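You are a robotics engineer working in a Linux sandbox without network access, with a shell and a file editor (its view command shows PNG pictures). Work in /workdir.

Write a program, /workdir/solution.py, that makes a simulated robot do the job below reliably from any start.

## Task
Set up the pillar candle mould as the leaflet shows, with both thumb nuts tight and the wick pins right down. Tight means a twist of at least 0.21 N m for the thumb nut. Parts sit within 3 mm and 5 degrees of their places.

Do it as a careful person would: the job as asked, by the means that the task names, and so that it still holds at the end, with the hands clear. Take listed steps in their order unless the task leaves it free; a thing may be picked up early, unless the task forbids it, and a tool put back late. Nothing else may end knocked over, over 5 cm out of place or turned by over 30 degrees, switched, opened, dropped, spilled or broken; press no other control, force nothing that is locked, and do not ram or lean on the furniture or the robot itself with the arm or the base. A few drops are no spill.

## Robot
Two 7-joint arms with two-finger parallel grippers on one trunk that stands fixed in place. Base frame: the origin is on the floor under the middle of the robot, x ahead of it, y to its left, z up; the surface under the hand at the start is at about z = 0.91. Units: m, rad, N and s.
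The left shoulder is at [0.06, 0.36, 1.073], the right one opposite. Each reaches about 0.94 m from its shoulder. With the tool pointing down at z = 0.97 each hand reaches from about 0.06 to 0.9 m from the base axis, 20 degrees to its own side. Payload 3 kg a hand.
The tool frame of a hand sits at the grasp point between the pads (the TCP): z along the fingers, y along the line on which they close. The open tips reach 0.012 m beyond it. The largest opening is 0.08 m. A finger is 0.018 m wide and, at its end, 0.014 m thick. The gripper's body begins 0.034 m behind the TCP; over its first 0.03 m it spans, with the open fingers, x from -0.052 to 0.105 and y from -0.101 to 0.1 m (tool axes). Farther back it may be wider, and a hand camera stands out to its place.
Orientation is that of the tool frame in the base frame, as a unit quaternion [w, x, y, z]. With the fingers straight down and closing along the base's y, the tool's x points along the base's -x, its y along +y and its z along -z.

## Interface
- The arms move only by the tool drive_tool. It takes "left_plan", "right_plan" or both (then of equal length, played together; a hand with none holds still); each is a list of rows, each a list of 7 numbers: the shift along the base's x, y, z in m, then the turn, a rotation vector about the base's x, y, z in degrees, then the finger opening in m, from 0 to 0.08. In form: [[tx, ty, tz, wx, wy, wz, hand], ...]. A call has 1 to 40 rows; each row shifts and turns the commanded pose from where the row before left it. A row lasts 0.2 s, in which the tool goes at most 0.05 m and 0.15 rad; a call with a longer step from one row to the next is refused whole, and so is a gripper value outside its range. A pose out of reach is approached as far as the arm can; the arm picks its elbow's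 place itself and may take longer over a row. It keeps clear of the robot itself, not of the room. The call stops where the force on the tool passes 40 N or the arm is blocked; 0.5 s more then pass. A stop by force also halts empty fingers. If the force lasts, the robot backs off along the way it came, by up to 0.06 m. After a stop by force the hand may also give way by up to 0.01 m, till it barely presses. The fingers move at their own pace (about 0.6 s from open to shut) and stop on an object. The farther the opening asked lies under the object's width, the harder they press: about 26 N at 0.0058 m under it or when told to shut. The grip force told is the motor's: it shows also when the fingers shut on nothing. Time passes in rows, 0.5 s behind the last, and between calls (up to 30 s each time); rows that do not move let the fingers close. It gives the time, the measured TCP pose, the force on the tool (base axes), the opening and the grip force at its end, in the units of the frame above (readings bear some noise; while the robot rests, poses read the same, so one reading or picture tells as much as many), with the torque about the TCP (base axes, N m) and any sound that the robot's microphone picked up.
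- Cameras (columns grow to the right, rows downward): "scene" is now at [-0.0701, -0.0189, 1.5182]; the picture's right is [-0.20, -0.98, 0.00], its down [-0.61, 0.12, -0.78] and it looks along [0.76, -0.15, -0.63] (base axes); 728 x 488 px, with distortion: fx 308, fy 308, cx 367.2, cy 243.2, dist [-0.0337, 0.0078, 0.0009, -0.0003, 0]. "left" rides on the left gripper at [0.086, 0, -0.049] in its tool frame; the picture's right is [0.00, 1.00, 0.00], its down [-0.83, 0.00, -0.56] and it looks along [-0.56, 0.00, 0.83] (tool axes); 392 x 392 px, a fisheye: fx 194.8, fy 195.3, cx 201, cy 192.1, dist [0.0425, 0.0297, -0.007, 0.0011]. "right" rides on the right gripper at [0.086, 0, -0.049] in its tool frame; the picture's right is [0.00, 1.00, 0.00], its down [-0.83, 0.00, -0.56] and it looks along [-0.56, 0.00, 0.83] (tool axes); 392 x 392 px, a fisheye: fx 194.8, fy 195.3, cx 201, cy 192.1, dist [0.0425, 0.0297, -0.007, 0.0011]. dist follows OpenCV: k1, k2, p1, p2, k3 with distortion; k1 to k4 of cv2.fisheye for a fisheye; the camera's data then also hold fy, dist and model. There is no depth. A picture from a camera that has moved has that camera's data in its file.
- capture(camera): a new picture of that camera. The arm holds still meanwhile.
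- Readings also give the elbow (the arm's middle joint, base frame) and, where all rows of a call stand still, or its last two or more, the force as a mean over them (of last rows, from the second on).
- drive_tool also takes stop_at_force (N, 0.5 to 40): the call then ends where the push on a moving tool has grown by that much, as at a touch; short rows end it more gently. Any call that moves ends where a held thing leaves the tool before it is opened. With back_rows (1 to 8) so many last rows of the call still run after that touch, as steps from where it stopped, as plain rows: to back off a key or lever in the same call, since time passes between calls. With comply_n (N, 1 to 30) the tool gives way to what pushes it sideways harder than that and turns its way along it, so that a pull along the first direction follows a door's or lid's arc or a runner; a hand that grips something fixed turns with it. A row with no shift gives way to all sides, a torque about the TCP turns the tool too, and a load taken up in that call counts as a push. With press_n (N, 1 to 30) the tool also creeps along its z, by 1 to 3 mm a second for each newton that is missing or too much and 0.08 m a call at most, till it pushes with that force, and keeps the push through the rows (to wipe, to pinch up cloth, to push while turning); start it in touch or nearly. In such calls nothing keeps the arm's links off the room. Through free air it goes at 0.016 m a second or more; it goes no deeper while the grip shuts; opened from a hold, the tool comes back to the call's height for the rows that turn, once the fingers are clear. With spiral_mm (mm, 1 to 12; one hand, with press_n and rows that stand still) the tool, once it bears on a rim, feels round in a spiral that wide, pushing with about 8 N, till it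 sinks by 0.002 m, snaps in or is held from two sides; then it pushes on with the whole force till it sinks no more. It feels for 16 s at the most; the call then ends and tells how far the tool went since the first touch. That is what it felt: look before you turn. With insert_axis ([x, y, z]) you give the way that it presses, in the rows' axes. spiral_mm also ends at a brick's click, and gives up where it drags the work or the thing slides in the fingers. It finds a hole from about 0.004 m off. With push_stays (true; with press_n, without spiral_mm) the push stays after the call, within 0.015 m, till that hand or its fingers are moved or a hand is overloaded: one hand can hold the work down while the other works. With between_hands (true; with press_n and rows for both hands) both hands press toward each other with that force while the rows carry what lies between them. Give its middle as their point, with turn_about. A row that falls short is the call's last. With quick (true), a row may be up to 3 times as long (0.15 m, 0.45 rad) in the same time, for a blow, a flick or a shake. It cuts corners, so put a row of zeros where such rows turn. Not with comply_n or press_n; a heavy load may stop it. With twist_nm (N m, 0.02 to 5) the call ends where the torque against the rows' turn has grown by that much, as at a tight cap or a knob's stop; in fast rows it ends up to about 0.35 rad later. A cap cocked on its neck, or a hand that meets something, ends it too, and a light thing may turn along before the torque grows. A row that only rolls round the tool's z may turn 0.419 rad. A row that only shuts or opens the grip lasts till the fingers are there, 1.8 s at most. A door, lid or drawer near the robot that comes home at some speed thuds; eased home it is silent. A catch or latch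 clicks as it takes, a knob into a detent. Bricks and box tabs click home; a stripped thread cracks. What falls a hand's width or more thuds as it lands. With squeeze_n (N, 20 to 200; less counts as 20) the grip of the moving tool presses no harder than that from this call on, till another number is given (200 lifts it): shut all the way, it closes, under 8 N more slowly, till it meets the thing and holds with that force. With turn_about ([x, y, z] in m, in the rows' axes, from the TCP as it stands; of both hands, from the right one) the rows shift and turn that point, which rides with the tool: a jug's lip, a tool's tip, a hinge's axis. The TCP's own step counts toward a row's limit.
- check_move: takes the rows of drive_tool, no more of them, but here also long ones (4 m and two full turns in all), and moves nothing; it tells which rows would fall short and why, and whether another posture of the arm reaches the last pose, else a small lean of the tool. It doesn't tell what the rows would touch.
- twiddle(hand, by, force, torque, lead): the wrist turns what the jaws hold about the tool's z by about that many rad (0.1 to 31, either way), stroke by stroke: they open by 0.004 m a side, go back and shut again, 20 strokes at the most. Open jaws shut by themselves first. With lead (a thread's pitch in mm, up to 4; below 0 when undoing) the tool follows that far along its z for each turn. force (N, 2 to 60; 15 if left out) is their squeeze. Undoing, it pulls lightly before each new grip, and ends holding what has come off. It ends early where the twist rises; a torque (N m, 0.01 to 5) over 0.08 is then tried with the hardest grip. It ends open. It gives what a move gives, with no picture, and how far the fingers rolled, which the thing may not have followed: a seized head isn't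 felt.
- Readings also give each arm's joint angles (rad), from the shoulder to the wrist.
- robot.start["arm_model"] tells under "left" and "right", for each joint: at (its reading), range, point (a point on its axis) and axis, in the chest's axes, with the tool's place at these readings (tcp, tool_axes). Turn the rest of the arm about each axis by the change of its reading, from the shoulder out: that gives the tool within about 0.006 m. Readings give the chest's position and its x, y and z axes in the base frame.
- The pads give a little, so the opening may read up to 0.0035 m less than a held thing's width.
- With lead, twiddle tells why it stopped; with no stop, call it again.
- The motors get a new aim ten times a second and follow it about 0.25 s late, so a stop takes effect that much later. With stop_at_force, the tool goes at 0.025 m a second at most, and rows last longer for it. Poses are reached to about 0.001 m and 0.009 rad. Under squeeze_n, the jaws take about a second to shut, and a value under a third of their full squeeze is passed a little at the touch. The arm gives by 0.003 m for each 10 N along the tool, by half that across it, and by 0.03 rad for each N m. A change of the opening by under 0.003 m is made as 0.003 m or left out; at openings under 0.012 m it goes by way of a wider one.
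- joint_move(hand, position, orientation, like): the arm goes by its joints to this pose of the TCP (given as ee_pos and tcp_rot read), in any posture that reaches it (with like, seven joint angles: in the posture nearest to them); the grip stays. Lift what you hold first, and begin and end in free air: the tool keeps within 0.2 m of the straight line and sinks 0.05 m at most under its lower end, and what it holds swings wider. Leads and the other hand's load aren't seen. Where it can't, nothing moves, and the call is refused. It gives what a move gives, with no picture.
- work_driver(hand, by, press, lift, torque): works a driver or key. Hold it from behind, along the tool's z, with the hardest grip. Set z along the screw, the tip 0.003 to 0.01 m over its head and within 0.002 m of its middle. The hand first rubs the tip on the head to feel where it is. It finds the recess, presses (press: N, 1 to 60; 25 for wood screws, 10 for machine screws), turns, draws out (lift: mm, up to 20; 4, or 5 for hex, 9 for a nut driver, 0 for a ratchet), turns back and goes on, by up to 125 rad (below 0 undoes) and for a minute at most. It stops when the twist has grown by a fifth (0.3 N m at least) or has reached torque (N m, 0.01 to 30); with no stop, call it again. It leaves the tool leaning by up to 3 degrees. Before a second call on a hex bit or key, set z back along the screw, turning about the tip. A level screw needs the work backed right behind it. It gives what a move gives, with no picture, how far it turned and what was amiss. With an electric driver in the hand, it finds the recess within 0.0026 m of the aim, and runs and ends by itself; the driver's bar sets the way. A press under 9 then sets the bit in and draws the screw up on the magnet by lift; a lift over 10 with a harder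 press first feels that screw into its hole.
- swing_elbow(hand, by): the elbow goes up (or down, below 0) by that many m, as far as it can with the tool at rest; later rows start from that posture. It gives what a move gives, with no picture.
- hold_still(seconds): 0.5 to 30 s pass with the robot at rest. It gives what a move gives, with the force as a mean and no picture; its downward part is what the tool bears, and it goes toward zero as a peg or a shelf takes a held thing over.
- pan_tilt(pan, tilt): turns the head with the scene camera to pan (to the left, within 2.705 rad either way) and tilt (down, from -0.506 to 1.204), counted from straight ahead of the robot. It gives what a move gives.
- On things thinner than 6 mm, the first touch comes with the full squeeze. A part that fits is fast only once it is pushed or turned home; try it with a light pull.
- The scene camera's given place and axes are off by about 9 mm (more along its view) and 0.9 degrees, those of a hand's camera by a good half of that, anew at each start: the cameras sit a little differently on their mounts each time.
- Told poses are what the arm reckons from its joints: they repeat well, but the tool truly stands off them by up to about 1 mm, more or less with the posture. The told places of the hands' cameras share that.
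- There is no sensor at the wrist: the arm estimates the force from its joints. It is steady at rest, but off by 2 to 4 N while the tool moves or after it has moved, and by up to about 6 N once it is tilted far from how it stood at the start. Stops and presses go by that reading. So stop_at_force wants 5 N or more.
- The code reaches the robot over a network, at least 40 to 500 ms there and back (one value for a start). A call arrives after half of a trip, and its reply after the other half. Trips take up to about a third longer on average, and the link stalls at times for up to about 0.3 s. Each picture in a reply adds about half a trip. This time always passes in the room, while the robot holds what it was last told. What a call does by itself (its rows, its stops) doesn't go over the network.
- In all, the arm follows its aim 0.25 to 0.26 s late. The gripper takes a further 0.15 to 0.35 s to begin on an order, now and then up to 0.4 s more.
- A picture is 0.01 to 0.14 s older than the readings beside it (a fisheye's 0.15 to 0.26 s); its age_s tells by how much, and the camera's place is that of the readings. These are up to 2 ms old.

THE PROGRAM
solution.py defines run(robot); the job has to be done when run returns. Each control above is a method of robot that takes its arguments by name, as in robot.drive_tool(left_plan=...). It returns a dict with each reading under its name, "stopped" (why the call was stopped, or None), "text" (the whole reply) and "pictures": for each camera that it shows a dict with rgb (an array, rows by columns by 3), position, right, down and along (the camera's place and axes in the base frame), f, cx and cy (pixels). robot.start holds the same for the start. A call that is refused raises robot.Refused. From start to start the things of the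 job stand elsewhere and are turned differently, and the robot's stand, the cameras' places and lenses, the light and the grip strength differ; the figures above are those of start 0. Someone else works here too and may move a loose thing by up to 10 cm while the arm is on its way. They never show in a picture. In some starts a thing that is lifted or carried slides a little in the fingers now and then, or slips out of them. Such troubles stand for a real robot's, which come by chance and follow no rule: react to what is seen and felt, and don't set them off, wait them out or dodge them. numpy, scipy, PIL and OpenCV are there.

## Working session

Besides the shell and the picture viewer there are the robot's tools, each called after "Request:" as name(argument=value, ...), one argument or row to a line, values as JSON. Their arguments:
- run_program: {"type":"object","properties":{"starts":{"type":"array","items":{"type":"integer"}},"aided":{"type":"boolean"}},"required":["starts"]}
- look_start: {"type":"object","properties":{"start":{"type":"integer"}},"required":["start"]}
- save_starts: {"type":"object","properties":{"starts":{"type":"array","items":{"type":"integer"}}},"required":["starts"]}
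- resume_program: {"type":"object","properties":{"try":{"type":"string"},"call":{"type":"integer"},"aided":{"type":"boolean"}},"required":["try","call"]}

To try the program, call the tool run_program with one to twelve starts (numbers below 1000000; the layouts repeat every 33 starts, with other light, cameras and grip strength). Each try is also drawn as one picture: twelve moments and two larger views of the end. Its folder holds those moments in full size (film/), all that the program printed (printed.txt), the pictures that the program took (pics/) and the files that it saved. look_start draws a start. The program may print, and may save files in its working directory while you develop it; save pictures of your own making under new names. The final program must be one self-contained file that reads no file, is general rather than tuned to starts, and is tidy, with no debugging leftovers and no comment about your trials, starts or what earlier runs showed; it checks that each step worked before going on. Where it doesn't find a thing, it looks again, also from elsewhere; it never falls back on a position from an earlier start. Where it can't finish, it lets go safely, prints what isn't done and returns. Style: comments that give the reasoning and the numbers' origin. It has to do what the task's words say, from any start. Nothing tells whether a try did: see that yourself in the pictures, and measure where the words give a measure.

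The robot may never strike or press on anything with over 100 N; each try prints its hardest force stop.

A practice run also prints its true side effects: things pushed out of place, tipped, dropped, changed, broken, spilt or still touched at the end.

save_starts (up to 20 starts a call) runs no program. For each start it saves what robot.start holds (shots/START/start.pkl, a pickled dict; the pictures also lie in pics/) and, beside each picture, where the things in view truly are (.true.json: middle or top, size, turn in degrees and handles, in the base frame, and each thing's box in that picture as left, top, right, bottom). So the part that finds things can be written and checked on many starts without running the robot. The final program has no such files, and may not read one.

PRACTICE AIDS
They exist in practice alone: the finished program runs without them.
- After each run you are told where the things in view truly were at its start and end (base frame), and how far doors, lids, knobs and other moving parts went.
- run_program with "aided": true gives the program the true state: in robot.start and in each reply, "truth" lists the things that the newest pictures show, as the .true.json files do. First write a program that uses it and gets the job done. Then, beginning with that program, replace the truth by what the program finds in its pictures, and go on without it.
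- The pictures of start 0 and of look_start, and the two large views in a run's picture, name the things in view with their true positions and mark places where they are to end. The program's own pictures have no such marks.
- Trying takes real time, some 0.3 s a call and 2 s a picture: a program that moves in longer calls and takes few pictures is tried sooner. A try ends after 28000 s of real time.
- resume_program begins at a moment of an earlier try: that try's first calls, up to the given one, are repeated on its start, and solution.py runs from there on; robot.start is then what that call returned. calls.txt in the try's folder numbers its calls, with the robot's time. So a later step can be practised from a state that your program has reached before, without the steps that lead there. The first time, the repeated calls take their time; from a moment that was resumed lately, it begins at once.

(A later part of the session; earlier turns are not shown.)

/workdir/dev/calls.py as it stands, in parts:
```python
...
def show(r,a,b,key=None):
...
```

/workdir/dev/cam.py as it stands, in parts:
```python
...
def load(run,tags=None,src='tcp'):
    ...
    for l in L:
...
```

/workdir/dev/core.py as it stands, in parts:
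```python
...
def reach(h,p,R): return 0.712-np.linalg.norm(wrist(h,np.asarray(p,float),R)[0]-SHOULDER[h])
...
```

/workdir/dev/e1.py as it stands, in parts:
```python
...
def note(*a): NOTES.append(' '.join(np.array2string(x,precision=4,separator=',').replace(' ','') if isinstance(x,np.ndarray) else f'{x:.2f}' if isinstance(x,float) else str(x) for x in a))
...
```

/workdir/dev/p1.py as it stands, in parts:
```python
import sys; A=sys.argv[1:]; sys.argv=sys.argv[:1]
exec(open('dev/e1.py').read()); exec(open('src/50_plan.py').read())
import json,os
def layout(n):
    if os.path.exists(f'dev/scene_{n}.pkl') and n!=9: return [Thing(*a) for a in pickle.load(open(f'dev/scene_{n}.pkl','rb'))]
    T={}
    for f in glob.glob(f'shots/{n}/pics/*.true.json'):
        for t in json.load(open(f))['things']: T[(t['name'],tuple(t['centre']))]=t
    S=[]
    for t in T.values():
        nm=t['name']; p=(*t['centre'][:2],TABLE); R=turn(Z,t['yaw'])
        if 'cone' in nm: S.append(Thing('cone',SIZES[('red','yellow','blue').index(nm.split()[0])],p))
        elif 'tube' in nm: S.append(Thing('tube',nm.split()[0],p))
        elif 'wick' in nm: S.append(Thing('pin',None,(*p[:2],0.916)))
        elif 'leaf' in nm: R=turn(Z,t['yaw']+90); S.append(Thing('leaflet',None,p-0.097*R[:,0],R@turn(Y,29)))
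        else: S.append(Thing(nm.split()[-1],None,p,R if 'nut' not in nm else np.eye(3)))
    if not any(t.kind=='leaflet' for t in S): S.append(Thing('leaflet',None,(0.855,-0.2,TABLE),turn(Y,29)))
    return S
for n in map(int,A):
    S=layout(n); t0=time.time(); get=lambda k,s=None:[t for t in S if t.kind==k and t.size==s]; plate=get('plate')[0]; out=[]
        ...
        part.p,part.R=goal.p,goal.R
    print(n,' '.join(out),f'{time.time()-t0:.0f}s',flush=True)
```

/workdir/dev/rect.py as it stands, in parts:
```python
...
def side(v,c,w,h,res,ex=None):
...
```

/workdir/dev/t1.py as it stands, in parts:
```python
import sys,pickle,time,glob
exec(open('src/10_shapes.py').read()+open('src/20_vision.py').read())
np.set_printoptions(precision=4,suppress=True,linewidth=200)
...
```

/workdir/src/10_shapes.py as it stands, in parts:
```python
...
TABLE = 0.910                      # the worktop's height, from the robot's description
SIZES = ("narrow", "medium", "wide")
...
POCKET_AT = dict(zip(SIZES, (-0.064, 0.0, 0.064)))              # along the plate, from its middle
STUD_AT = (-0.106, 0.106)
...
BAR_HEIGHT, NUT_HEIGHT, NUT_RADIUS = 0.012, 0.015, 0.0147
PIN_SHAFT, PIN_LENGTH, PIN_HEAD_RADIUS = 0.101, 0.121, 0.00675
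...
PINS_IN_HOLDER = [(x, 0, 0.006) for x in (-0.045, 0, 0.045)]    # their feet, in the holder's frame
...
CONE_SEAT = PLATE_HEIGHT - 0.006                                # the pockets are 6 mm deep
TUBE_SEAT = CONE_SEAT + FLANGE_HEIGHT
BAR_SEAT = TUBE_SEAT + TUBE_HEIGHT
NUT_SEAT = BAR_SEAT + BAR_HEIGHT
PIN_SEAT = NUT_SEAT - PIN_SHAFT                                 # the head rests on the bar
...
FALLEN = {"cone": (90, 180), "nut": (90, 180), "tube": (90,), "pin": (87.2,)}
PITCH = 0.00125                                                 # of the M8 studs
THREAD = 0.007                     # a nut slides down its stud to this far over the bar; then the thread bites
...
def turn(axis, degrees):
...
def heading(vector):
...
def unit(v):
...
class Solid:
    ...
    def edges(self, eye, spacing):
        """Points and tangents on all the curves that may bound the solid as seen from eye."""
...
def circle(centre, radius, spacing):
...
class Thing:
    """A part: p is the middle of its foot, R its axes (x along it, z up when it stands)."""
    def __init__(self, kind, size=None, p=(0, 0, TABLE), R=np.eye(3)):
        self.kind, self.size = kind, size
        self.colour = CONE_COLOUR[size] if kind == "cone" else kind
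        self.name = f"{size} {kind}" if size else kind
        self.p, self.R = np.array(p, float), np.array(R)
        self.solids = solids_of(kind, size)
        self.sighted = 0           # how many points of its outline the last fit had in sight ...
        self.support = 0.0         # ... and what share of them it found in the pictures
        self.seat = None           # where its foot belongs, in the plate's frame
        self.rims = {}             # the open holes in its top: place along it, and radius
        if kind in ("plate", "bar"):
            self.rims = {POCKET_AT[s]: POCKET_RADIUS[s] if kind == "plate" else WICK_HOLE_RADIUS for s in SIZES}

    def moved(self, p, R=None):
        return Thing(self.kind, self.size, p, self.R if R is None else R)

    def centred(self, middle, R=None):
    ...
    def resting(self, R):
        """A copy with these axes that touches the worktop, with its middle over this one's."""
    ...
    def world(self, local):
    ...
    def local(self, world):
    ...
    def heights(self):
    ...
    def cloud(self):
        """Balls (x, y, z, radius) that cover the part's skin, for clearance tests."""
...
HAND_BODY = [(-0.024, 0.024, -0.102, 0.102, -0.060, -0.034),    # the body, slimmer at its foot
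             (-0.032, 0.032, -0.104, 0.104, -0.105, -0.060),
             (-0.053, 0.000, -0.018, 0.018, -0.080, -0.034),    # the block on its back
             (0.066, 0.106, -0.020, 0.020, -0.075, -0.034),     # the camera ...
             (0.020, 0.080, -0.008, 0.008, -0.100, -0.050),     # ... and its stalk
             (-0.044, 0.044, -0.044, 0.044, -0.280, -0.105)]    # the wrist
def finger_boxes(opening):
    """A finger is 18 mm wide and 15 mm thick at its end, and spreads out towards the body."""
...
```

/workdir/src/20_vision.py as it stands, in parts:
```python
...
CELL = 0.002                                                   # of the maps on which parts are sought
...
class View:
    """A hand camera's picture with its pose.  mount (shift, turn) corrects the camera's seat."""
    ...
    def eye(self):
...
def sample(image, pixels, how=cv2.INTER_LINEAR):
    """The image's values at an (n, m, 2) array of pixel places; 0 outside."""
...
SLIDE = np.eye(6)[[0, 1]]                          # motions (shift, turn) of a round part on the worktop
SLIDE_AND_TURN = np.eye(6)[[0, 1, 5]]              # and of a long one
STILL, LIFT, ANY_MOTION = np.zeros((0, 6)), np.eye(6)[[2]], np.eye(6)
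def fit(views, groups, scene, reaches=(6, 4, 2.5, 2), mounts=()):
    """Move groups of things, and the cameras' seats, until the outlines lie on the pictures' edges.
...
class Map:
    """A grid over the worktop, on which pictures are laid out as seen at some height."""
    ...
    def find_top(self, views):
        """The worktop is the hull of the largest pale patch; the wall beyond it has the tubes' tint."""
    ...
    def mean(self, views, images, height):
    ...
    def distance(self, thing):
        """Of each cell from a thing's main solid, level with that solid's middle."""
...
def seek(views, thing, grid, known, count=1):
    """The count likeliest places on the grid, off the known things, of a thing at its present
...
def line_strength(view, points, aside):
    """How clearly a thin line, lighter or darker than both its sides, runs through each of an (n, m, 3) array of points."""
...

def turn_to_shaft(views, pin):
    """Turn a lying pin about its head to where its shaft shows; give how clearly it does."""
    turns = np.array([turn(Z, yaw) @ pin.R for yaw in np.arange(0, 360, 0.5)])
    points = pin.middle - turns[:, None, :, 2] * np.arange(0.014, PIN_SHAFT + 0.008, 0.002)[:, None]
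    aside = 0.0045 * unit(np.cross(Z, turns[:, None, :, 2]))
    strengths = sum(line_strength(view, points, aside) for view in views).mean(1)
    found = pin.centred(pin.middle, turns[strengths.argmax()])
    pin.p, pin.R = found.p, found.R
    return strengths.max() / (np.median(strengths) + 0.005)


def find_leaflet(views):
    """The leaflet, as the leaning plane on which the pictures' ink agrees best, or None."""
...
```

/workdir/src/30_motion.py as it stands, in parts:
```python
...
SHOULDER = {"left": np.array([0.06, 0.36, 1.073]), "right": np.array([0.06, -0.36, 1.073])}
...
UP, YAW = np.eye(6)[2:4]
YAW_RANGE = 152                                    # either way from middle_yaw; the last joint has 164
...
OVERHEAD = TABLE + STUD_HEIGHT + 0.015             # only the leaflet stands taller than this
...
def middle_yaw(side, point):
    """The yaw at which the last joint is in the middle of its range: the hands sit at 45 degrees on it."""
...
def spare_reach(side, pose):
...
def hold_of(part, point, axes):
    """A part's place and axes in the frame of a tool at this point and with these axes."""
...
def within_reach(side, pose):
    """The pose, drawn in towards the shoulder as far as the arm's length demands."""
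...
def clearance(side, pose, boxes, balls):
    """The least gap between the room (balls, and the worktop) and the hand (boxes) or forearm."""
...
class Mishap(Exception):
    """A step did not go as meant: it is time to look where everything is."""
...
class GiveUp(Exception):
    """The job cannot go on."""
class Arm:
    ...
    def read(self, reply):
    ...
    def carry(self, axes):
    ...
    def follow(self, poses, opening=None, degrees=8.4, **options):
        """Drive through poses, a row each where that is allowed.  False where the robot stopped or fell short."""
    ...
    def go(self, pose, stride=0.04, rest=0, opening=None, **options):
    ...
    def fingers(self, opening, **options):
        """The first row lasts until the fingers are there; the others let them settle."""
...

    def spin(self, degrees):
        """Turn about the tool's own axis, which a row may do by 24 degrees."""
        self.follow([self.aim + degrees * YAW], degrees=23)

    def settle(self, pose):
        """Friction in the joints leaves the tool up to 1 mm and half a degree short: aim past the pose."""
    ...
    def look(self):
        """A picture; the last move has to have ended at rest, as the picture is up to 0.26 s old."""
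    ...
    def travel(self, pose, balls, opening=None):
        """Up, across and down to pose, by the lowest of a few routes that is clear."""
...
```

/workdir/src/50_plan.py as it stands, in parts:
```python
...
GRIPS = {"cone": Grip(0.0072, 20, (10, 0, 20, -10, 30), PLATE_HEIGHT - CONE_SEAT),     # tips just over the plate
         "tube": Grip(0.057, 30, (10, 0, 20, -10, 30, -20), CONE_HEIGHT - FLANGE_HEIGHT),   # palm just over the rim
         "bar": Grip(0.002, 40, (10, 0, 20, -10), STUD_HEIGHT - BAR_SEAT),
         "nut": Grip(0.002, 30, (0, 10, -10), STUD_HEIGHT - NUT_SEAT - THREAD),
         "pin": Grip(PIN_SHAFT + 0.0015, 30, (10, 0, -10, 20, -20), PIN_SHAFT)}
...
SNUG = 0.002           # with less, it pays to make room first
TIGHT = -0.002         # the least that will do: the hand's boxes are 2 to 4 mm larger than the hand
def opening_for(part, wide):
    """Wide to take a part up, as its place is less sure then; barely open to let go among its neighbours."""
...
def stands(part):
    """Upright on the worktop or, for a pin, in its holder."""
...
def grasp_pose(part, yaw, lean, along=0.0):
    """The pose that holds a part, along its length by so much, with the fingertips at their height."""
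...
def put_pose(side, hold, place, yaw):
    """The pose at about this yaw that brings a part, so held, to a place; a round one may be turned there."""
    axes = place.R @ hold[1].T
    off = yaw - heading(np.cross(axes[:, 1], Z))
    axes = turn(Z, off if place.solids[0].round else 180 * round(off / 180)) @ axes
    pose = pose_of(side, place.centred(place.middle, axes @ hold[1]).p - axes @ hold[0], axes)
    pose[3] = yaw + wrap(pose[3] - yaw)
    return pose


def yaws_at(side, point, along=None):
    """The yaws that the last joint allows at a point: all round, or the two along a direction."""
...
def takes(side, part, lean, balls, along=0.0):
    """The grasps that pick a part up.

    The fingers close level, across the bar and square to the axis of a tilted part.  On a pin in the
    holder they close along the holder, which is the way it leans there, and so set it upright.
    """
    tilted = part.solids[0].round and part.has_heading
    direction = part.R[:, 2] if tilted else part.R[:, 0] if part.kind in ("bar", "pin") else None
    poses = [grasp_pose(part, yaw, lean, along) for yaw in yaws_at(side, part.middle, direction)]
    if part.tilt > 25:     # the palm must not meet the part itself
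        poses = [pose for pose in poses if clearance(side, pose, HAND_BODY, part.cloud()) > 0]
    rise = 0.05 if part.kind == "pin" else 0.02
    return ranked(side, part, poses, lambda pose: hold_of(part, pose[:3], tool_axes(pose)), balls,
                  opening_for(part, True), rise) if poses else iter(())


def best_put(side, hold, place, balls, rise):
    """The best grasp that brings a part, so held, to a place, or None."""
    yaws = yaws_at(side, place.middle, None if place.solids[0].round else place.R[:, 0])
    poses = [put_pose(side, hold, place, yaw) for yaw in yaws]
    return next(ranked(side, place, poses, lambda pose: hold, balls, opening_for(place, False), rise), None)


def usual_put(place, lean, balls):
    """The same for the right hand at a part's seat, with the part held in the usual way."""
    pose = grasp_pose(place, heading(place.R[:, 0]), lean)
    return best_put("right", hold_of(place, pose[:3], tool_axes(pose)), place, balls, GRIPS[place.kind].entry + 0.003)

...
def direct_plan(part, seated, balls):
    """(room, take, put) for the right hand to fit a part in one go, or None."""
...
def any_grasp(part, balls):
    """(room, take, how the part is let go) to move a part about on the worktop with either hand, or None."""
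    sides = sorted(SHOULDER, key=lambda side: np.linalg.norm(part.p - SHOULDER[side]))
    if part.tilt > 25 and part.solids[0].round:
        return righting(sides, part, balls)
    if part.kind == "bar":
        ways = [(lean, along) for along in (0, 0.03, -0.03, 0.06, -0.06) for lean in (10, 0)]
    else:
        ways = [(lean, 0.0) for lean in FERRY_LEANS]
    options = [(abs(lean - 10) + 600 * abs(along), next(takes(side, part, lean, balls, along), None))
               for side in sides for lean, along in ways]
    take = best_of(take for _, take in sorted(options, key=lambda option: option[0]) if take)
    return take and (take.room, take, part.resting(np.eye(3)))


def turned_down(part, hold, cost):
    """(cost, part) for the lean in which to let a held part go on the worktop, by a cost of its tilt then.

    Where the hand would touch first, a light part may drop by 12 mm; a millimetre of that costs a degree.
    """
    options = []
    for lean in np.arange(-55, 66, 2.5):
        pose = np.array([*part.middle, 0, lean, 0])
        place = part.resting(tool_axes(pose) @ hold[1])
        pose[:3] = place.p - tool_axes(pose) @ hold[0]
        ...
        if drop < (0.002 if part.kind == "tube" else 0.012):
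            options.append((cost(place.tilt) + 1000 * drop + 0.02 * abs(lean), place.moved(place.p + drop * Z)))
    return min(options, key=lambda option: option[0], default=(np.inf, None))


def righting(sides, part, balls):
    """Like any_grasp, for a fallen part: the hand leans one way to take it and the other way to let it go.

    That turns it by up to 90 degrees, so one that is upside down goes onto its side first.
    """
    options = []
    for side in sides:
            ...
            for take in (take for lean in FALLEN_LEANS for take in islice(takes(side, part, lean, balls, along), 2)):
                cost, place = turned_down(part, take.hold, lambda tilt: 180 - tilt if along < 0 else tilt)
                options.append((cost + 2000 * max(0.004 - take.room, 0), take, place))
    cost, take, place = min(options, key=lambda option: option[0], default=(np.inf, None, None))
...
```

View /workdir/view/m.png

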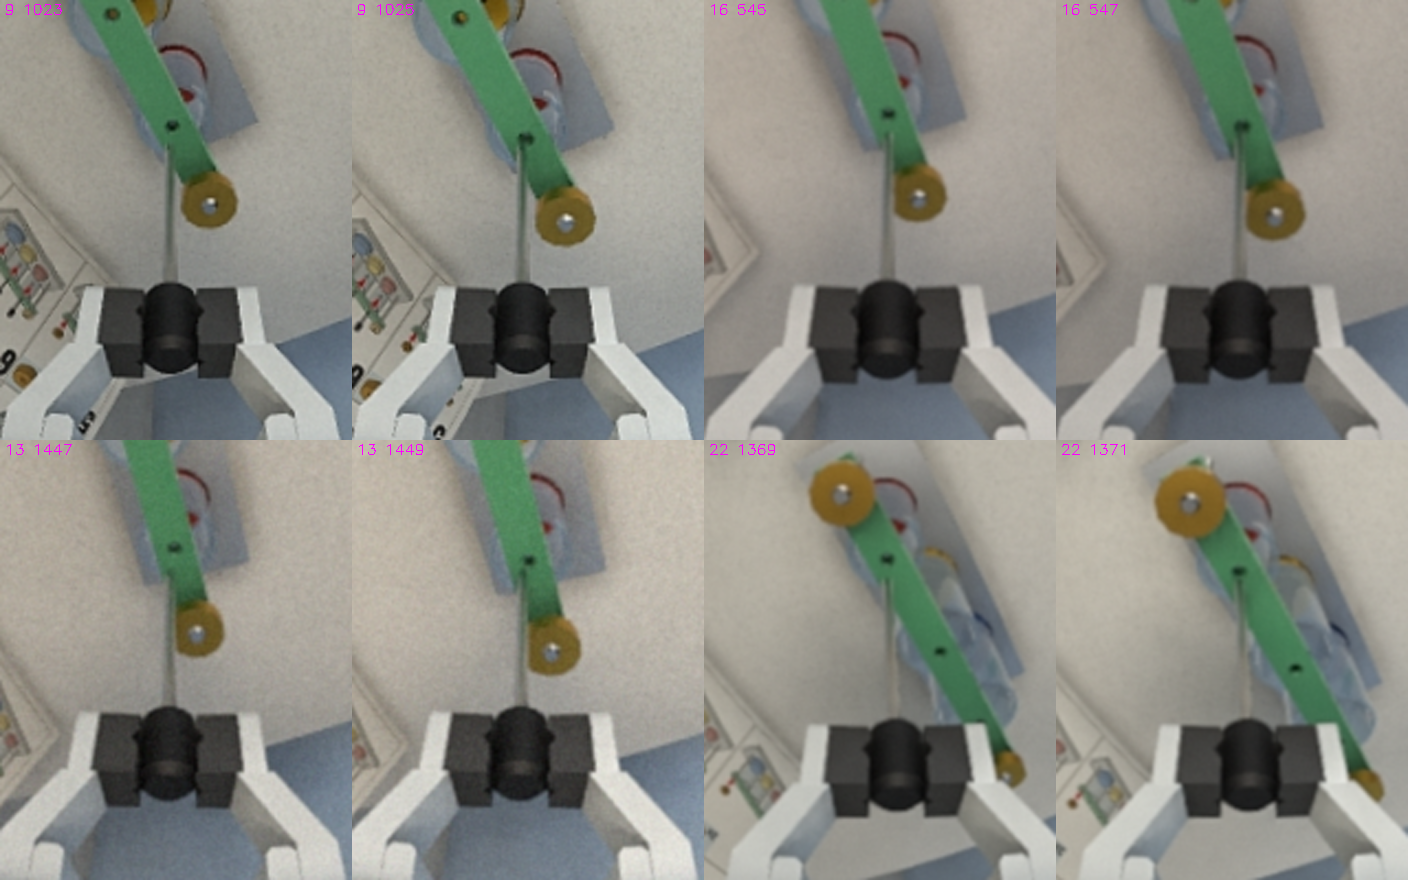

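```bash
cd /workdir && python3 - <<'E'
import re
def sub(f,a,b):
    t=open(f).read(); assert t.count(a)==1,(f,a,t.count(a)); open(f,'w').write(t.replace(a,b))
f='src/10_shapes.py'
sub(f,'''        self.seat = None           # where its foot belongs, in the plate's frame
''','''        self.seat = None           # where its foot belongs, in the plate's frame
        self.failed = []           # poses in which the hand did not get hold of it
''')
sub(f,'''        return Thing(self.kind, self.size, p, self.R if R is None else R)
''','''        copy = Thing(self.kind, self.size, p, self.R if R is None else R)
        copy.rims = self.rims
        return copy

    def become(self, copy):
        self.p, self.R, self.support, self.sighted = copy.p, copy.R, copy.support, copy.sighted

    def carried(self, before, after):
        """A copy that has gone along with another thing from before to after."""
        return self.moved(after.world(before.local(self.p)), after.R @ before.R.T @ self.R)
''')
f='src/20_vision.py'
sub(f,'''def turn_to_shaft(views, pin):
    """Turn a lying pin about its head to where its shaft shows; give how clearly it does."""
    turns = np.array([turn(Z, yaw) @ pin.R for yaw in np.arange(0, 360, 0.5)])
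    points = pin.middle - turns[:, None, :, 2] * np.arange(0.014, PIN_SHAFT + 0.008, 0.002)[:, None]
    aside = 0.0045 * unit(np.cross(Z, turns[:, None, :, 2]))
    strengths = sum(line_strength(view, points, aside) for view in views).mean(1)
    found = pin.centred(pin.middle, turns[strengths.argmax()])
    pin.p, pin.R = found.p, found.R
    return strengths.max() / (np.median(strengths) + 0.005)
''','''def turn_to_shaft(views, pin, span):
    """Turn a lying pin about its head, by up to span either way, to where its shaft shows."""
    turns = np.array([turn(Z, yaw) @ pin.R for yaw in np.arange(-span, span, 0.5)])
    points = pin.middle - turns[:, None, :, 2] * np.arange(0.014, PIN_SHAFT + 0.008, 0.002)[:, None]
    aside = 0.0045 * unit(np.cross(Z, turns[:, None, :, 2]))
    strengths = sum(line_strength(view, points, aside) for view in views).mean(1)
    found = pin.centred(pin.middle, turns[strengths.argmax()])
    pin.p, pin.R = found.p, found.R
''')
f='src/50_plan.py'
sub(f,'''    """The pose at about this yaw that brings a part, so held, to a place; a round one may be turned there."""
    axes = place.R @ hold[1].T
    off = yaw - heading(np.cross(axes[:, 1], Z))
    axes = turn(Z, off if place.solids[0].round else 180 * round(off / 180)) @ axes
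''','''    """The pose at about this yaw that brings a part, so held, to a place; it may be turned where that does not show."""
    axes = place.R @ hold[1].T
    off = yaw - heading(np.cross(axes[:, 1], Z))
    axes = turn(Z, 180 * round(off / 180) if place.has_heading else off) @ axes
''')
sub(f,'''    poses = [grasp_pose(part, yaw, lean, along) for yaw in yaws_at(side, part.middle, direction)]
''','''    poses = [grasp_pose(part, yaw, lean, along) for yaw in yaws_at(side, part.middle, direction)]
    poses = [pose for pose in poses if all((abs(pose - failed) > [0.01, 0.01, 0.01, 25, 4, 4]).any() for failed in part.failed)]
''')
sub(f,'''    """The best grasp that brings a part, so held, to a place, or None."""
    yaws = yaws_at(side, place.middle, None if place.solids[0].round else place.R[:, 0])
    poses = [put_pose(side, hold, place, yaw) for yaw in yaws]
''','''    """The best grasp that brings a part, so held, to a place, or None.

    A pin can swing in the fingers along the hand's x.  With that along the bar, its tip cannot miss the bar.
    """
    if place.has_heading:
        yaws = yaws_at(side, place.middle, np.cross(place.R @ hold[1][1], Z))[:1 if place.kind == "pin" else 2]
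    else:
        yaws = yaws_at(side, place.middle, place.R[:, 0] if place.kind == "pin" and abs(hold[1][2, 2]) > 0.9 else None)
    poses = [put_pose(side, hold, place, yaw) for yaw in yaws]
''')
sub(f,'''    if part.tilt > 25 and part.solids[0].round:
        return righting(sides, part, balls)
''','''    if part.kind == "pin" or (part.tilt > 25 and part.solids[0].round):
        return righting(sides, part, balls)
''')
sub(f,'''    That turns it by up to 90 degrees, so one that is upside down goes onto its side first.
    """
''','''    That turns it by up to 90 degrees, so one that is upside down goes onto its side first.  A pin
    cannot stand, and is laid down.
    """
''')
sub(f,'''                cost, place = turned_down(part, take.hold, lambda tilt: 180 - tilt if along < 0 else tilt)
''','''                goal = FALLEN["pin"][0] if part.kind == "pin" else 180 if along < 0 else 0
                cost, place = turned_down(part, take.hold, goal)
''')
sub(f,'''def turned_down(part, hold, cost):
    """(cost, part) for the lean in which to let a held part go on the worktop, by a cost of its tilt then.
''','''def turned_down(part, hold, goal):
    """(cost, part) for the lean in which to let a held part go on the worktop with its tilt nearest to goal.
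''')
sub(f,"options.append((cost(place.tilt) + 1000","options.append((abs(place.tilt - goal) + 1000")
E
cat > src/40_bench.py <<'E'


# ---------------------------------------------------------------------------------------------
# Knowing where everything is
# ---------------------------------------------------------------------------------------------
# Viewpoints 0.26 m over the worktop.  They face all ways, which shows up the cameras' offsets.
LOOKOUTS = {"left": [(0.58, 0.10, 1.18, -110, 10, 0), (0.70, 0.10, 1.17, -195, 30, 0)],
            "right": [(0.60, -0.42, 1.18, 0, 0, 0), (0.63, -0.20, 1.18, 5, 0, 0), (0.58, 0.0, 1.18, 20, 0, 0),
                      (0.62, 0.0, 1.17, 120, 15, 0), (0.68, 0.0, 1.17, 205, 30, 0), (0.74, -0.20, 1.17, 190, 30, 0),
                      (0.72, -0.42, 1.17, 175, 30, 0)]}
MORE_LOOKOUTS = [(0.55, -0.50, 1.14, 90, 25, 0), (0.72, -0.45, 1.14, 90, 20, 0), (0.55, -0.25, 1.14, 90, 25, 0),
                 (0.70, -0.18, 1.14, -60, 20, 0), (0.55, 0.0, 1.14, -60, 25, 0), (0.68, 0.02, 1.14, -60, 20, 0)]
# The left hand waits high up and ahead: drawn back, its elbow would swing out towards the wall.
PARK = {"left": np.array([0.46, 0.34, 1.42, -40, 0, 0.0]), "right": np.array([0.36, -0.42, 1.24, 40, 0, 0.0])}
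FOUND = 0.66                                       # a look-alike has at most half to two thirds of a part's outline
SEEN = 0.5                                         # a part is where it was thought if this share of it shows
GONE = 0.3                                         # chance alone finds up to this share


def motions_of(thing):
    return SLIDE_AND_TURN if thing.has_heading else SLIDE


def refined(views, thing, scene, reaches=(6, 4, 2.5, 2), motions=None):
    """A copy of a thing, fitted to the views amid the rest of the scene."""
    copy, lying_pin = thing.moved(thing.p), thing.kind == "pin" and thing.tilt > 80 and motions is None
    motions = SLIDE if lying_pin else motions_of(thing) if motions is None else motions
    fit(views, [([copy], motions)], [other for other in scene if other is not thing] + [copy], reaches)
    if lying_pin:
        turn_to_shaft(views, copy, 12)
    return copy


def joint_support(things):
    return sum(thing.support * thing.sighted for thing in things) / max(sum(thing.sighted for thing in things), 1)


def settle_on(wanted, options, known):
    """Let wanted things become the best of the options that show well and are no other thing; give those."""
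    found = []
    for option in sorted(options, key=lambda option: -option.support):
        thing = next((t for t in wanted if t.size == option.size and t not in found), None)
        alike = found + [other for other in known if other.kind == option.kind]
        if thing and option.support > FOUND and all(np.linalg.norm(option.middle - other.middle) > 0.02 for other in alike):
            thing.become(option)
            found.append(thing)
    note('identify', wanted[0].name, ' '.join(f'{o.support:.2f}/{o.sighted:.0f}t{o.tilt:.0f}' + '*' * any(o.p is t.p for t in found) for o in sorted(options, key=lambda o: -o.support)[:len(wanted) + 3]))
    return found


def resting_options(views, wanted, grid, known, tilts):
    """Fitted guesses at the wanted things (all of one colour), resting on the worktop at these tilts."""
    guesses = []
    for tilt in tilts:
        pattern = wanted[len(wanted) // 2].resting(turn(X, tilt))
        for _, guess in seek(views, pattern, grid, known, 2 * len(wanted) + 1):
            if guess.kind == "tube":               # told apart by their width alone
                guesses += [tube.centred(guess.middle).resting(guess.R) for tube in wanted]
            elif guess.kind == "pin":
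                turn_to_shaft(views, guess, 180)
                guesses.append(guess)
            else:                                  # the two ends of the plate differ, and those of a lying part
                guesses += [guess.centred(guess.middle, turn(Z, yaw) @ guess.R)
                            for yaw in ((0, 180) if guess.kind == "plate" or tilt == 90 else (0,))]
    return [refined(views, guess, known, (7, 4, 2.5, 2)) for guess in guesses]


def perched_options(views, part, grid, known, rivals):
    """Fitted guesses at a part that rests on other things, at any height and tilt, away from its rivals."""
    spots = [spot for height in np.arange(0.008, 0.15, 0.012)
             for spot in seek(views, part.centred(np.array([0, 0, TABLE + height]), np.eye(3)), grid, rivals, 2)]
    tilts = (25, 50, 90, 135) if part.solids[0].round else (15,)
    turns = [np.eye(3), turn(X, 180)] + [turn(turn(Z, yaw) @ X, tilt) for tilt in tilts for yaw in range(0, 360, 45)]
    options = [refined(views, guess.centred(guess.middle, R @ guess.R), known, (9, 6, 4), ANY_MOTION)
               for _, guess in sorted(spots, key=lambda spot: -spot[0])[:4] for R in turns]
    options = [refined(views, option, known, (4, 2.5, 2, 2), ANY_MOTION) for option in sorted(options, key=lambda o: -o.support)[:12]]
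    return [option for option in options if option.sighted > 50 and option.heights()[0] > TABLE - 0.004]


class Bench:
    """The arms, and all that is known of the things on the worktop."""

    def __init__(self, robot):
        self.arms = {side: Arm(robot, side) for side in SHOULDER}
        self.hand = self.arms["right"]             # the one that assembles
        self.busy = self.hand                      # the one that moved last
        self.plate, self.bar, self.holder = Thing("plate"), Thing("bar"), Thing("holder")
        self.cones, self.tubes = ([Thing(kind, size) for size in SIZES] for kind in ("cone", "tube"))
        self.nuts, self.pins = [Thing("nut") for _ in STUD_AT], [Thing("pin") for _ in SIZES]
        self.order = self.cones + self.tubes + [self.bar] + self.nuts + self.pins      # the leaflet's
        for parts, height in ((self.cones, CONE_SEAT), (self.tubes, TUBE_SEAT), (self.pins, PIN_SEAT)):
            for part, size in zip(parts, SIZES):
                part.seat = np.array([POCKET_AT[size], 0, height])
        self.bar.seat = np.array([0, 0, BAR_SEAT])
        for nut, x in zip(self.nuts, STUD_AT):
            nut.seat = np.array([x, 0, NUT_SEAT + THREAD])
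        self.scene = []                            # everything whose place is known
        self.stack = [self.plate]                  # the plate and what has been put on it
        self.grid = Map()

    def balls(self, without=()):
        return np.vstack([thing.cloud() for thing in self.scene if thing not in without])

    def loose(self):
        return [part for part in self.order if part in self.scene and part not in self.stack and part.kind != "pin"]

    def seated(self, part):
        return part.moved(self.plate.world(part.seat), self.plate.R)

    def add_to_stack(self, part):
        part.become(self.seated(part))
        self.stack.append(part)
        if part.kind in ("cone", "pin"):           # it hides the rim of its hole
            (self.plate if part.kind == "cone" else self.bar).rims.pop(part.seat[0], None)

    def forget(self, thing):
        self.scene = [other for other in self.scene if other is not thing]
        self.stack = [other for other in self.stack if other is not thing or other is self.plate]

    def park(self, arm):
        if np.linalg.norm((arm.aim - PARK[arm.side])[:3]) > 0.02:
            arm.travel(PARK[arm.side], self.balls([arm.held]))

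    def use(self, arm):
        """The arms take turns over the worktop."""
        if arm is not self.busy:
            self.park(self.busy)
            self.busy = arm

    @staticmethod
    def tour(arm, poses):
        """Pictures from poses that lie so high that nothing needs to be known of the things."""
        views = []
        for pose in poses:
            arm.go(np.array(pose, float), rest=2, opening=0.08)
            views.append(arm.look())
        return views

    def look_from(self, arm, poses):
        """Pictures from those of the poses that are within reach and clear."""
        self.use(arm)
        views = []
        for pose in np.array(poses, float):
            if spare_reach(arm.side, pose) > 0 and clearance(arm.side, pose, HAND_BODY + finger_boxes(0.08), self.balls()) > 0.01:
                arm.travel(pose, self.balls(), 0.08)
                views.append(arm.look())
        return views

    def look_round(self, arm, point, height):
        """Four close pictures of a place, from all round."""
        point = within_reach(arm.side, np.array([*point[:2], height, 0, 0, 0]))[:3]
        return self.look_from(arm, [(*point, middle_yaw(arm.side, point) + yaw, lean, 0)
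                                    for yaw, lean in ((135, 25), (55, 10), (-25, -10), (-105, 15))])

    def survey(self):
        """Find every thing, and with them the true seats of both hand cameras."""
        left, right = self.arms["left"], self.arms["right"]
        mounts = [left.mount, right.mount]
        views = [View(arm.robot.start["pictures"][arm.side], arm.pose[:3], arm.width, arm.mount) for arm in (left, right)]
        views += self.tour(left, LOOKOUTS["left"])
        left.go(PARK["left"])
        views += self.tour(right, LOOKOUTS["right"])
        marks = []
        for thing in self.cones + [self.bar, self.holder]:     # bold colours show even through a cm of error
            marks += [guess for score, guess in seek(views, thing, self.grid, marks) if score > 0.4]
        fit(views, [([mark], motions_of(mark)) for mark in marks], marks, (14, 10, 7, 5, 3, 2), mounts)
        self.grid.find_top(views)
        if self.find_all(views):
            views += self.tour(right, MORE_LOOKOUTS)
            if missing := self.find_all(views):
                raise GiveUp("I cannot find the " + ", ".join(missing))
        views += self.look_round(right, self.plate.p, OVERHEAD + 0.025)                # it takes every part
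        parts = [thing for thing in self.scene if thing.kind != "leaflet"]
        fit(views, [([thing], motions_of(thing)) for thing in parts], self.scene, (4, 3, 2, 2), mounts)
        note('mounts', left.mount, right.mount)

    def find_all(self, views, fallen=False):
        """Add to the scene what the views show; give the names of what is still missing."""
        missing = []
        if not any(thing.kind == "leaflet" for thing in self.scene):
            leaflet = find_leaflet(views)
            self.scene += [leaflet] if leaflet else []
            missing += [] if leaflet else ["leaflet"]
        for things in [[cone] for cone in self.cones] + [[self.bar], [self.holder], [self.plate], self.nuts, self.tubes, self.pins]:
            if wanted := [thing for thing in things if thing not in self.scene]:
                kind = things[0].kind
                tilts = (0,) * (kind != "pin") + FALLEN.get(kind, ()) * fallen
                options = resting_options(views, wanted, self.grid, self.scene, tilts)
                if kind == "pin" and self.holder in self.scene:
                    pins = [Thing("pin", None, self.holder.world(foot), self.holder.R @ turn(Z, 90)) for foot in PINS_IN_HOLDER]
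                    options += [refined(views, pin, self.scene) for pin in pins]
                self.scene += settle_on(wanted, options, self.scene)
            for part in things:
                if fallen and part in self.order and part not in self.scene:
                    self.find_perched(views, part)
            missing += [thing.name for thing in things if thing not in self.scene]
        return missing

    def find_perched(self, views, part):
        """A part that is not on the worktop may have fallen onto its own seat, or else onto the other things."""
        seat = self.seated(part)
        copy = refined(views, seat, self.scene, motions=np.eye(6)[:3 if part.kind == "pin" else 5])
        off = np.linalg.norm(copy.middle - seat.middle)
        note('seat?', part.name, copy.support, copy.sighted, (copy.middle - seat.middle) * 1000, copy.tilt)
        if copy.support > SEEN and copy.sighted > 50 and off < 0.0025 and copy.tilt < 4:
            self.scene.append(part)
            self.add_to_stack(part)
        else:
            rivals = [thing for thing in self.scene if thing not in self.stack or thing.kind == part.kind]
            self.scene += settle_on([part], [copy] + perched_options(views, part, self.grid, self.scene, rivals), self.scene)

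    def find_again(self, arm):
        """Look about, first round the hand and then everywhere, for whatever is not where it was thought."""
        views = self.look_round(arm, arm.pose, 1.13)
        for poses in ([], LOOKOUTS["right"], MORE_LOOKOUTS):
            views += self.look_from(self.hand, poses) if poses else []
            if len(views) < 3 or not self.find_stack(views):
                missing = ["plate"]
                continue
            for thing in [thing for thing in self.scene if thing.kind != "leaflet" and not self.is_pinned(thing)]:
                on_seat = thing in self.stack
                copy = refined(views, thing, self.scene, (4, 2.5, 2), LIFT if on_seat else None)
                if copy.sighted > 30 and copy.support < (GONE if on_seat else SEEN):
                    note('gone', thing.name, copy.support, copy.sighted)
                    self.forget(thing)
                elif copy.support > FOUND and copy.sighted > 50 and not on_seat:
                    thing.become(copy)
            if not (missing := self.find_all(views, fallen=True)):
                return
        raise GiveUp("I cannot find the " + ", ".join(missing))

    def is_pinned(self, thing):
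        """The plate, and a part on it that a later one holds in place, can only move with the whole stack."""
        later = {"cone": "tube", "tube": "bar", "bar": "nut"}.get(thing.kind)
        return thing is self.plate or (thing in self.stack and any(
            other.kind == later and other.size in (None, thing.size) for other in self.stack))

    def fitted_stack(self, views, copies, leaders, reaches):
        """Fit copies of the stack's parts as one body, going by the leaders; give them and their support."""
        others = [thing for thing in self.scene if thing not in self.stack]
        leaders = [copies[self.stack.index(leader)] for leader in leaders]
        before = leaders[0].moved(leaders[0].p)
        fit(views, [(leaders, SLIDE_AND_TURN)], others + copies, reaches)
        return [copy if copy in leaders else copy.carried(before, leaders[0]) for copy in copies], joint_support(leaders)

    def find_stack(self, views):
        """Find the plate with all that is on it: where it was, or else from where its boldest part shows."""
        anchor = self.bar if self.bar in self.stack else self.stack[:2][-1]
        guesses = [anchor]
        for attempt in range(2):
            copies, support = max((self.fitted_stack(views, [thing.carried(anchor, guess) for thing in self.stack], self.stack, (9, 6, 4, 2.5, 2))
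                                   for guess in guesses), key=lambda result: result[1])
            note('find stack', support, (copies[0].p - self.plate.p) * 1000, heading((copies[0].R @ self.plate.R.T)[:, 0]))
            if support > SEEN:
                for thing, copy in zip(self.stack, copies):
                    thing.become(copy)
                return True
            guesses = [guess.centred(guess.middle, turn(Z, yaw) @ guess.R) for _, guess in seek(views, anchor, self.grid, [], 2)
                       for yaw in ((0, 180) if anchor.has_heading else range(-48, 49, 8))]
            guesses = [guess for guess in guesses if guess.R[:, 0] @ anchor.R[:, 0] > 0]
        return False

    def sight_stack(self, view, leaders=None):
        """Bring the stack's place up to date.  Seen from the hand's present posture, the arm's errors cancel."""
        leaders = leaders or self.stack
        for reaches in ((6, 4, 2.5, 2), (20, 12, 7, 4, 2)):
            copies, support = self.fitted_stack([view], [thing.moved(thing.p) for thing in self.stack], leaders, reaches)
            note('stack', (copies[0].p - self.plate.p)[:2] * 1000, heading((copies[0].R @ self.plate.R.T)[:, 0]), support, sum(c.sighted for c in copies))
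            if support > 0.45:
                for thing, copy in zip(self.stack, copies):
                    thing.become(copy)
                return
        if sum(copy.sighted for copy in copies) > 30:
            raise Mishap("the plate is not where it was")

    def free_places(self, part, pattern):
        """Copies of the pattern on bare worktop, for a part: first those that are far from all else and easy to reach."""
        others = [thing for thing in self.scene if thing is not part]
        leaflet = next(thing for thing in others if thing.kind == "leaflet")
        taken = np.zeros_like(self.grid.top)
        for thing in others:
            cells = np.round((thing.cloud()[:, :2] - self.grid.xy[0, 0]) / CELL).astype(np.int32)
            cv2.fillConvexPoly(taken, cv2.convexHull(cells), 1)
        gap = CELL * cv2.distanceTransform(1 - taken, cv2.DIST_L2, 5)
        gap = np.minimum(gap, self.grid.distance(self.plate) - 0.03)               # the hand has to work there
        # No further right or back than the things have shown the worktop to be flat; 1 cm in from its edges.
        flat = self.grid.top & (self.grid.xy[..., 1] > min(thing.p[1] for thing in others)) & (self.grid.xy[..., 0] < leaflet.p[0] - 0.02)
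        gap = np.minimum(gap, 3 * (CELL * cv2.distanceTransform(flat.astype(np.uint8), cv2.DIST_L2, 5) - 0.01))
        spots, options = self.grid.xy[::8, ::8].reshape(-1, 2), []
        for yaw in range(0, 1 if not pattern.has_heading else 360 if pattern.kind == "pin" else 180, 15):
            skin = pattern.centred(np.zeros(3), turn(Z, yaw) @ pattern.R).cloud()[::3, :2]
            least = sample(gap.astype(np.float32), (spots[:, None] + skin - self.grid.xy[0, 0]) / CELL).min(1)
            far = np.linalg.norm(spots - SHOULDER["right"][:2], axis=1)
            merit = np.minimum(least, 0.05) - 0.3 * np.maximum(far - 0.72, 0) - 0.03 * np.linalg.norm(spots - part.p[:2], axis=1)
            options += [(m, spot, yaw) for m, spot, room in zip(merit, spots, least) if room > 0.008]
        return (pattern.centred(np.append(spot, pattern.middle[2]), turn(Z, yaw) @ pattern.R)
                for _, spot, yaw in sorted(options, key=lambda option: -option[0]))
E
cat > src/60_job.py <<'E'


# ---------------------------------------------------------------------------------------------
# The job
# ---------------------------------------------------------------------------------------------
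TIGHT_TWIST = 0.25                 # N m: the 0.21 asked for, and the scatter of its measure
AMPLE_TWIST = 0.45                 # N m: with much more, the whole mould would turn on the worktop
GIVE = np.degrees(0.03)            # by so much the arm yields for each N m, as described
# Where to try next, along the hand's x and y, if a part meets the rim.  The camera looks along x,
# so it is least sure that way; the chamfers catch from 1.5 mm off.  A pin that has swung in the
# fingers by 6 degrees has its tip 12 mm off.
NUDGES = 0.002 * np.array([(0, 0), (0, 0), (1, 0), (-1, 0), (0, 1), (0, -1), (2, 0), (-2, 0)])
PIN_NUDGES = 0.003 * np.array([(0, 0), (1, 0), (-1, 0), (2, 0), (-2, 0), (3, 0), (-3, 0), (4, 0), (-4, 0), (0, 0.7), (0, -0.7)])


class Job(Bench):
    def __init__(self, robot):
        super().__init__(robot)
        self.origin = None         # where the held part was taken from, and at what yaw
        self.tight = False

    def work(self):
        """Assemble; after a mishap, free the hand, look what has become of things and go on from there."""
        self.survey()
        for mishaps in range(20):
            try:
                if mishaps:
                    self.put_back()
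                    self.find_again(self.busy)
                while part := next((part for part in self.order if part not in self.stack), None):
                    if part.kind == "pin" and not self.tight:
                        self.clamp()
                    if part is self.tubes[0]:
                        self.free_the_bar()
                    self.fit_part(part)
                return
            except Mishap as mishap:
                print(f"Trying again: {mishap}.")
                note('MISHAP', mishap)
                self.forget(mishap.lost)
        raise GiveUp("too much keeps going wrong")

    # ---- moving parts about on the worktop

    def take(self, part, grasp):
        """Pick a part up, looking at it from just above and again from between the open fingers."""
        arm, planned = self.arms[grasp.side], part.moved(part.p)
        above = (part.heights()[1] + 0.03 - grasp.pose[2]) * UP

        def pose():
            """The grasp goes along with the part as that is seen more exactly."""
            turned = heading((part.R @ planned.R.T)[:, 0])
            return np.append(part.world(planned.local(grasp.pose[:3])), grasp.pose[3:]) + turned * YAW

        self.use(arm)
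        arm.travel(within_reach(arm.side, pose() + above), self.balls(), opening_for(part, True))
        self.sight(arm.look(), part, (12, 7, 4, 2))
        arm.go(within_reach(arm.side, pose() + above))
        if not arm.feel(pose(), 0.005, 8):
            part.failed.append(grasp.pose)
            raise Mishap(f"the fingers met something beside the {part.name}")
        self.sight(arm.look(), part, (8, 5, 3, 2))
        arm.settle(pose())
        arm.fingers(0.0, squeeze_n=GRIPS[part.kind].squeeze)
        note('grip', part.name, arm.side, grasp.room, pose()[3:], arm.width)
        if not -0.0045 < arm.width - part.width < 0.002:       # the pads give by up to 3.5 mm
            part.failed.append(grasp.pose)
            arm.fingers(opening_for(part, True))
            raise Mishap(f"the fingers did not close on the {part.name}")
        view = arm.look()
        copy = refined([view], part, self.scene)
        if copy.support > SEEN:
            part.become(copy)
        if part.kind == "pin" and part.tilt > 25:              # the pads have turned it square to themselves
            axis = part.R[:, 2] - view.tool[:, 1] * (part.R[:, 2] @ view.tool[:, 1])
            part.become(part.centred(part.middle, turn(Z, heading(axis) - heading(part.R[:, 2])) @ part.R))
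        self.origin = part.moved(part.p), arm.pose[3]
        arm.held, arm.hold = part, hold_of(part, view.tcp, view.tool)
        note('hold', arm.hold[0] * 1000, copy.support, copy.sighted)
        arm.go(within_reach(arm.side, arm.aim + (0.05 if part.kind == "pin" else 0.02) * UP), stride=0.015)

    def sight(self, view, part, reaches):
        copy = refined([view], part, self.scene, reaches)
        note('sight', part.name, (copy.p - part.p)[:2] * 1000, copy.support, copy.sighted)
        if copy.support < SEEN or np.linalg.norm(copy.middle - part.middle) > 0.012:
            raise Mishap(f"the {part.name} is not where it was", part)
        part.become(copy)

    def check_hold(self, arm, view):
        """Allow for it if the part has slid along the pads.  Over the other parts, only a clear outline counts."""
        part = arm.held
        motions = [[*view.tool[:, 0], 0, 0, 0], [*view.tool[:, 1], 0, 0, 0]] + [[0, 0, 0, *view.tool[:, 2]]] * (part.kind == "bar")
        copy = refined([view], part, self.scene, (9, 6, 4, 2), np.array(motions))
        slid = (copy.p - part.p) @ view.tool[:, 0]
        note('held', part.name, (copy.p - part.p) @ view.tool * 1000, copy.support, copy.sighted, arm.width)
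        if copy.support > 0.75 and abs(slid) > 0.0012:
            arm.hold = (arm.hold[0] + slid * X, arm.hold[1])
            arm.carry(view.tool)

    def let_go(self, arm, rise):
        part, arm.held = arm.held, None
        arm.fingers(opening_for(part, False))
        arm.go(within_reach(arm.side, arm.aim + rise * UP), stride=0.012, rest=2)

    def set_down(self, arm, place, yaw):
        """Put the held part at a place on the worktop, feeling for it."""
        part = arm.held
        pose = put_pose(arm.side, arm.hold, place, yaw)
        drops = place.heights()[0] > TABLE + 0.002
        arm.travel(within_reach(arm.side, pose + (0.05 if part.kind == "pin" else 0.03) * UP), self.balls([part]))
        if arm.feel(pose + 0.008 * UP, 0.005, 7):
            arm.go(pose - (0 if drops else 0.006) * UP, stride=0.0015, stop_at_force=5)
        note('set down', part.name, place.p, place.tilt, (arm.pose - pose)[2])
        self.let_go(arm, 0.05)
        if stands(place):
            part.become(part.moved(place.p, turn(Z, heading(part.R[:, 0]))))
            self.sight(arm.look(), part, (14, 8, 4, 2))
        else:                      # it may tip or roll either way
            self.forget(part)
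            self.find_again(arm)

    def put_back(self):
        if self.busy.held:
            self.set_down(self.busy, *self.origin)

    def find_place(self, part, take, pattern, keep_clear):
        """(place, yaw) to set a part down so that the right hand can take it later, off the keep_clear grasps."""
        now, later = self.balls([part]), self.balls_at_turn_of(part, leave=False)
        best = TIGHT, None, None
        for place in islice(self.free_places(part, pattern), 400):
            if all(clearance(g.side, g.pose, HAND_BODY + finger_boxes(0.08), place.cloud()) > 0.008 for g in keep_clear):
                put = best_put(take.side, take.hold, place, now, 0.02)
                if put and put.room > best[0]:
                    rested = place if part.kind == "pin" else place.resting(place.R if stands(place) else np.eye(3))
                    again = next((grasp for lean in GRIPS[part.kind].leans[:3] for grasp in takes("right", rested, lean, later)), None)
                    if again and min(put.room, again.room) > best[0]:
                        best = min(put.room, again.room), place, put.pose[3]
                if best[0] > 2 * SNUG:
                    break
        if best[1] is None:
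            raise GiveUp(f"there is no room to set the {part.name} down")
        return best[1:]

    def ferry(self, part, keep_clear=(), depth=0):
        """Move a part to a handier place, first moving what stands in the way of that."""
        plan = any_grasp(part, self.balls([part]))
        if (plan is None or plan[0] < SNUG) and depth < 2 and (ideal := any_grasp(part, self.balls([part, *self.loose()]))):
            self.make_way(part, [ideal[1], *keep_clear], depth + 1)
            plan = any_grasp(part, self.balls([part]))
        if plan is None:
            raise GiveUp(f"neither hand can get at the {part.name}")
        _, take, pattern = plan
        place, yaw = self.find_place(part, take, pattern, keep_clear)
        note('FERRY', part.name, take.side, take.pose, take.room, 'to', place.p, place.tilt, yaw)
        self.take(part, take)
        self.set_down(self.arms[take.side], place, yaw)

    def make_way(self, part, grasps, depth):
        """Move the loose parts that the first of the grasps would touch out of the way of them all."""
        boxes, grasp = HAND_BODY + finger_boxes(opening_for(part, True)), grasps[0]
        for other in self.loose():
            gap = min(clearance(grasp.side, grasp.pose + rise * UP, boxes, other.cloud()) for rise in (0, 0.02, 0.04))
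            if other is not part and gap < min(grasp.room, 0.003):
                self.ferry(other, grasps, depth)

    def balls_at_turn_of(self, part, leave=True):
        """The room once the parts before this one are on their seats; unless they leave, they count twice."""
        earlier = [other for other in self.order[:self.order.index(part)] if other not in self.stack]
        return np.vstack([self.balls([part] + earlier * leave)] + [self.seated(other).cloud() for other in earlier])

    def free_the_bar(self):
        """The hand spans 10 cm either side of the bar; if the tubes will stand within that, move it now."""
        plan = direct_plan(self.bar, self.seated(self.bar), self.balls_at_turn_of(self.bar))
        if plan is None or plan[0] < 2 * SNUG:
            self.ferry(self.bar)

    # ---- fitting parts

    def fit_part(self, part):
        """Take a part to its seat.  One that has fallen, or is hard to get at, goes to a better place first."""
        for moves in range(6):
            seat, balls = self.seated(part), self.balls([part])
            plan = direct_plan(part, seat, balls) if stands(part) or part.kind == "pin" else None
            if plan and (plan[0] > SNUG or moves > 1 or part.kind == "pin"):
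                self.take(part, plan[1])
                return self.insert(part, plan[2].pose[3])
            put, ideal = (usual_put(seat, GRIPS[part.kind].leans[0], room) for room in (balls, self.balls([part, *self.loose()])))
            if ideal and (put is None or put.room < min(SNUG, ideal.room)):
                self.make_way(part, [ideal], 0)
            else:
                self.ferry(part)
            if part in self.stack:
                return
        raise GiveUp(f"the hand has no room to fit the {part.name}")

    def insert(self, part, yaw):
        """Lower the held part onto its seat, stopping at a touch, and see that it stays there."""
        arm, entry = self.hand, GRIPS[part.kind].entry
        leaders = [self.bar] if part.kind == "pin" else None   # a pin has to meet the bar's hole, and the bar has play

        def pose():
            return put_pose("right", arm.hold, self.seated(part), yaw)

        arm.travel(within_reach("right", pose() + (entry + 0.02) * UP), self.balls([part]))
        view = arm.look()
        self.check_hold(arm, view)
        self.sight_stack(view, leaders)
        bottomed = 0
        for nudge in PIN_NUDGES if part.kind == "pin" else NUDGES:
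            arm.go(pose() + (entry + 0.004) * UP, stride=0.004, rest=2, stop_at_force=8)
            self.sight_stack(arm.look(), leaders)
            nudge = np.append(turn(Z, yaw)[:2, :2] @ nudge, np.zeros(4))
            arm.settle(pose() + nudge + (entry + 0.003) * UP)
            short = self.press_home(arm, pose(), entry, nudge * (part.kind == "pin"))
            note('insert', part.name, nudge[:2] * 1000, 'short', short * 1000, (arm.pose - pose())[:2] * 1000)
            # If it goes in twice and stops a little short each time, it has slid down in the fingers.
            bottomed += short < min(entry - 0.0025, 0.005)
            if short < 0.0015 or bottomed > 1:
                break
            arm.go(arm.aim + (entry + 0.005 - short) * UP, stride=0.008)
        else:
            raise Mishap(f"the {part.name} does not go in")
        self.let_go(arm, 0.045)
        self.add_to_stack(part)
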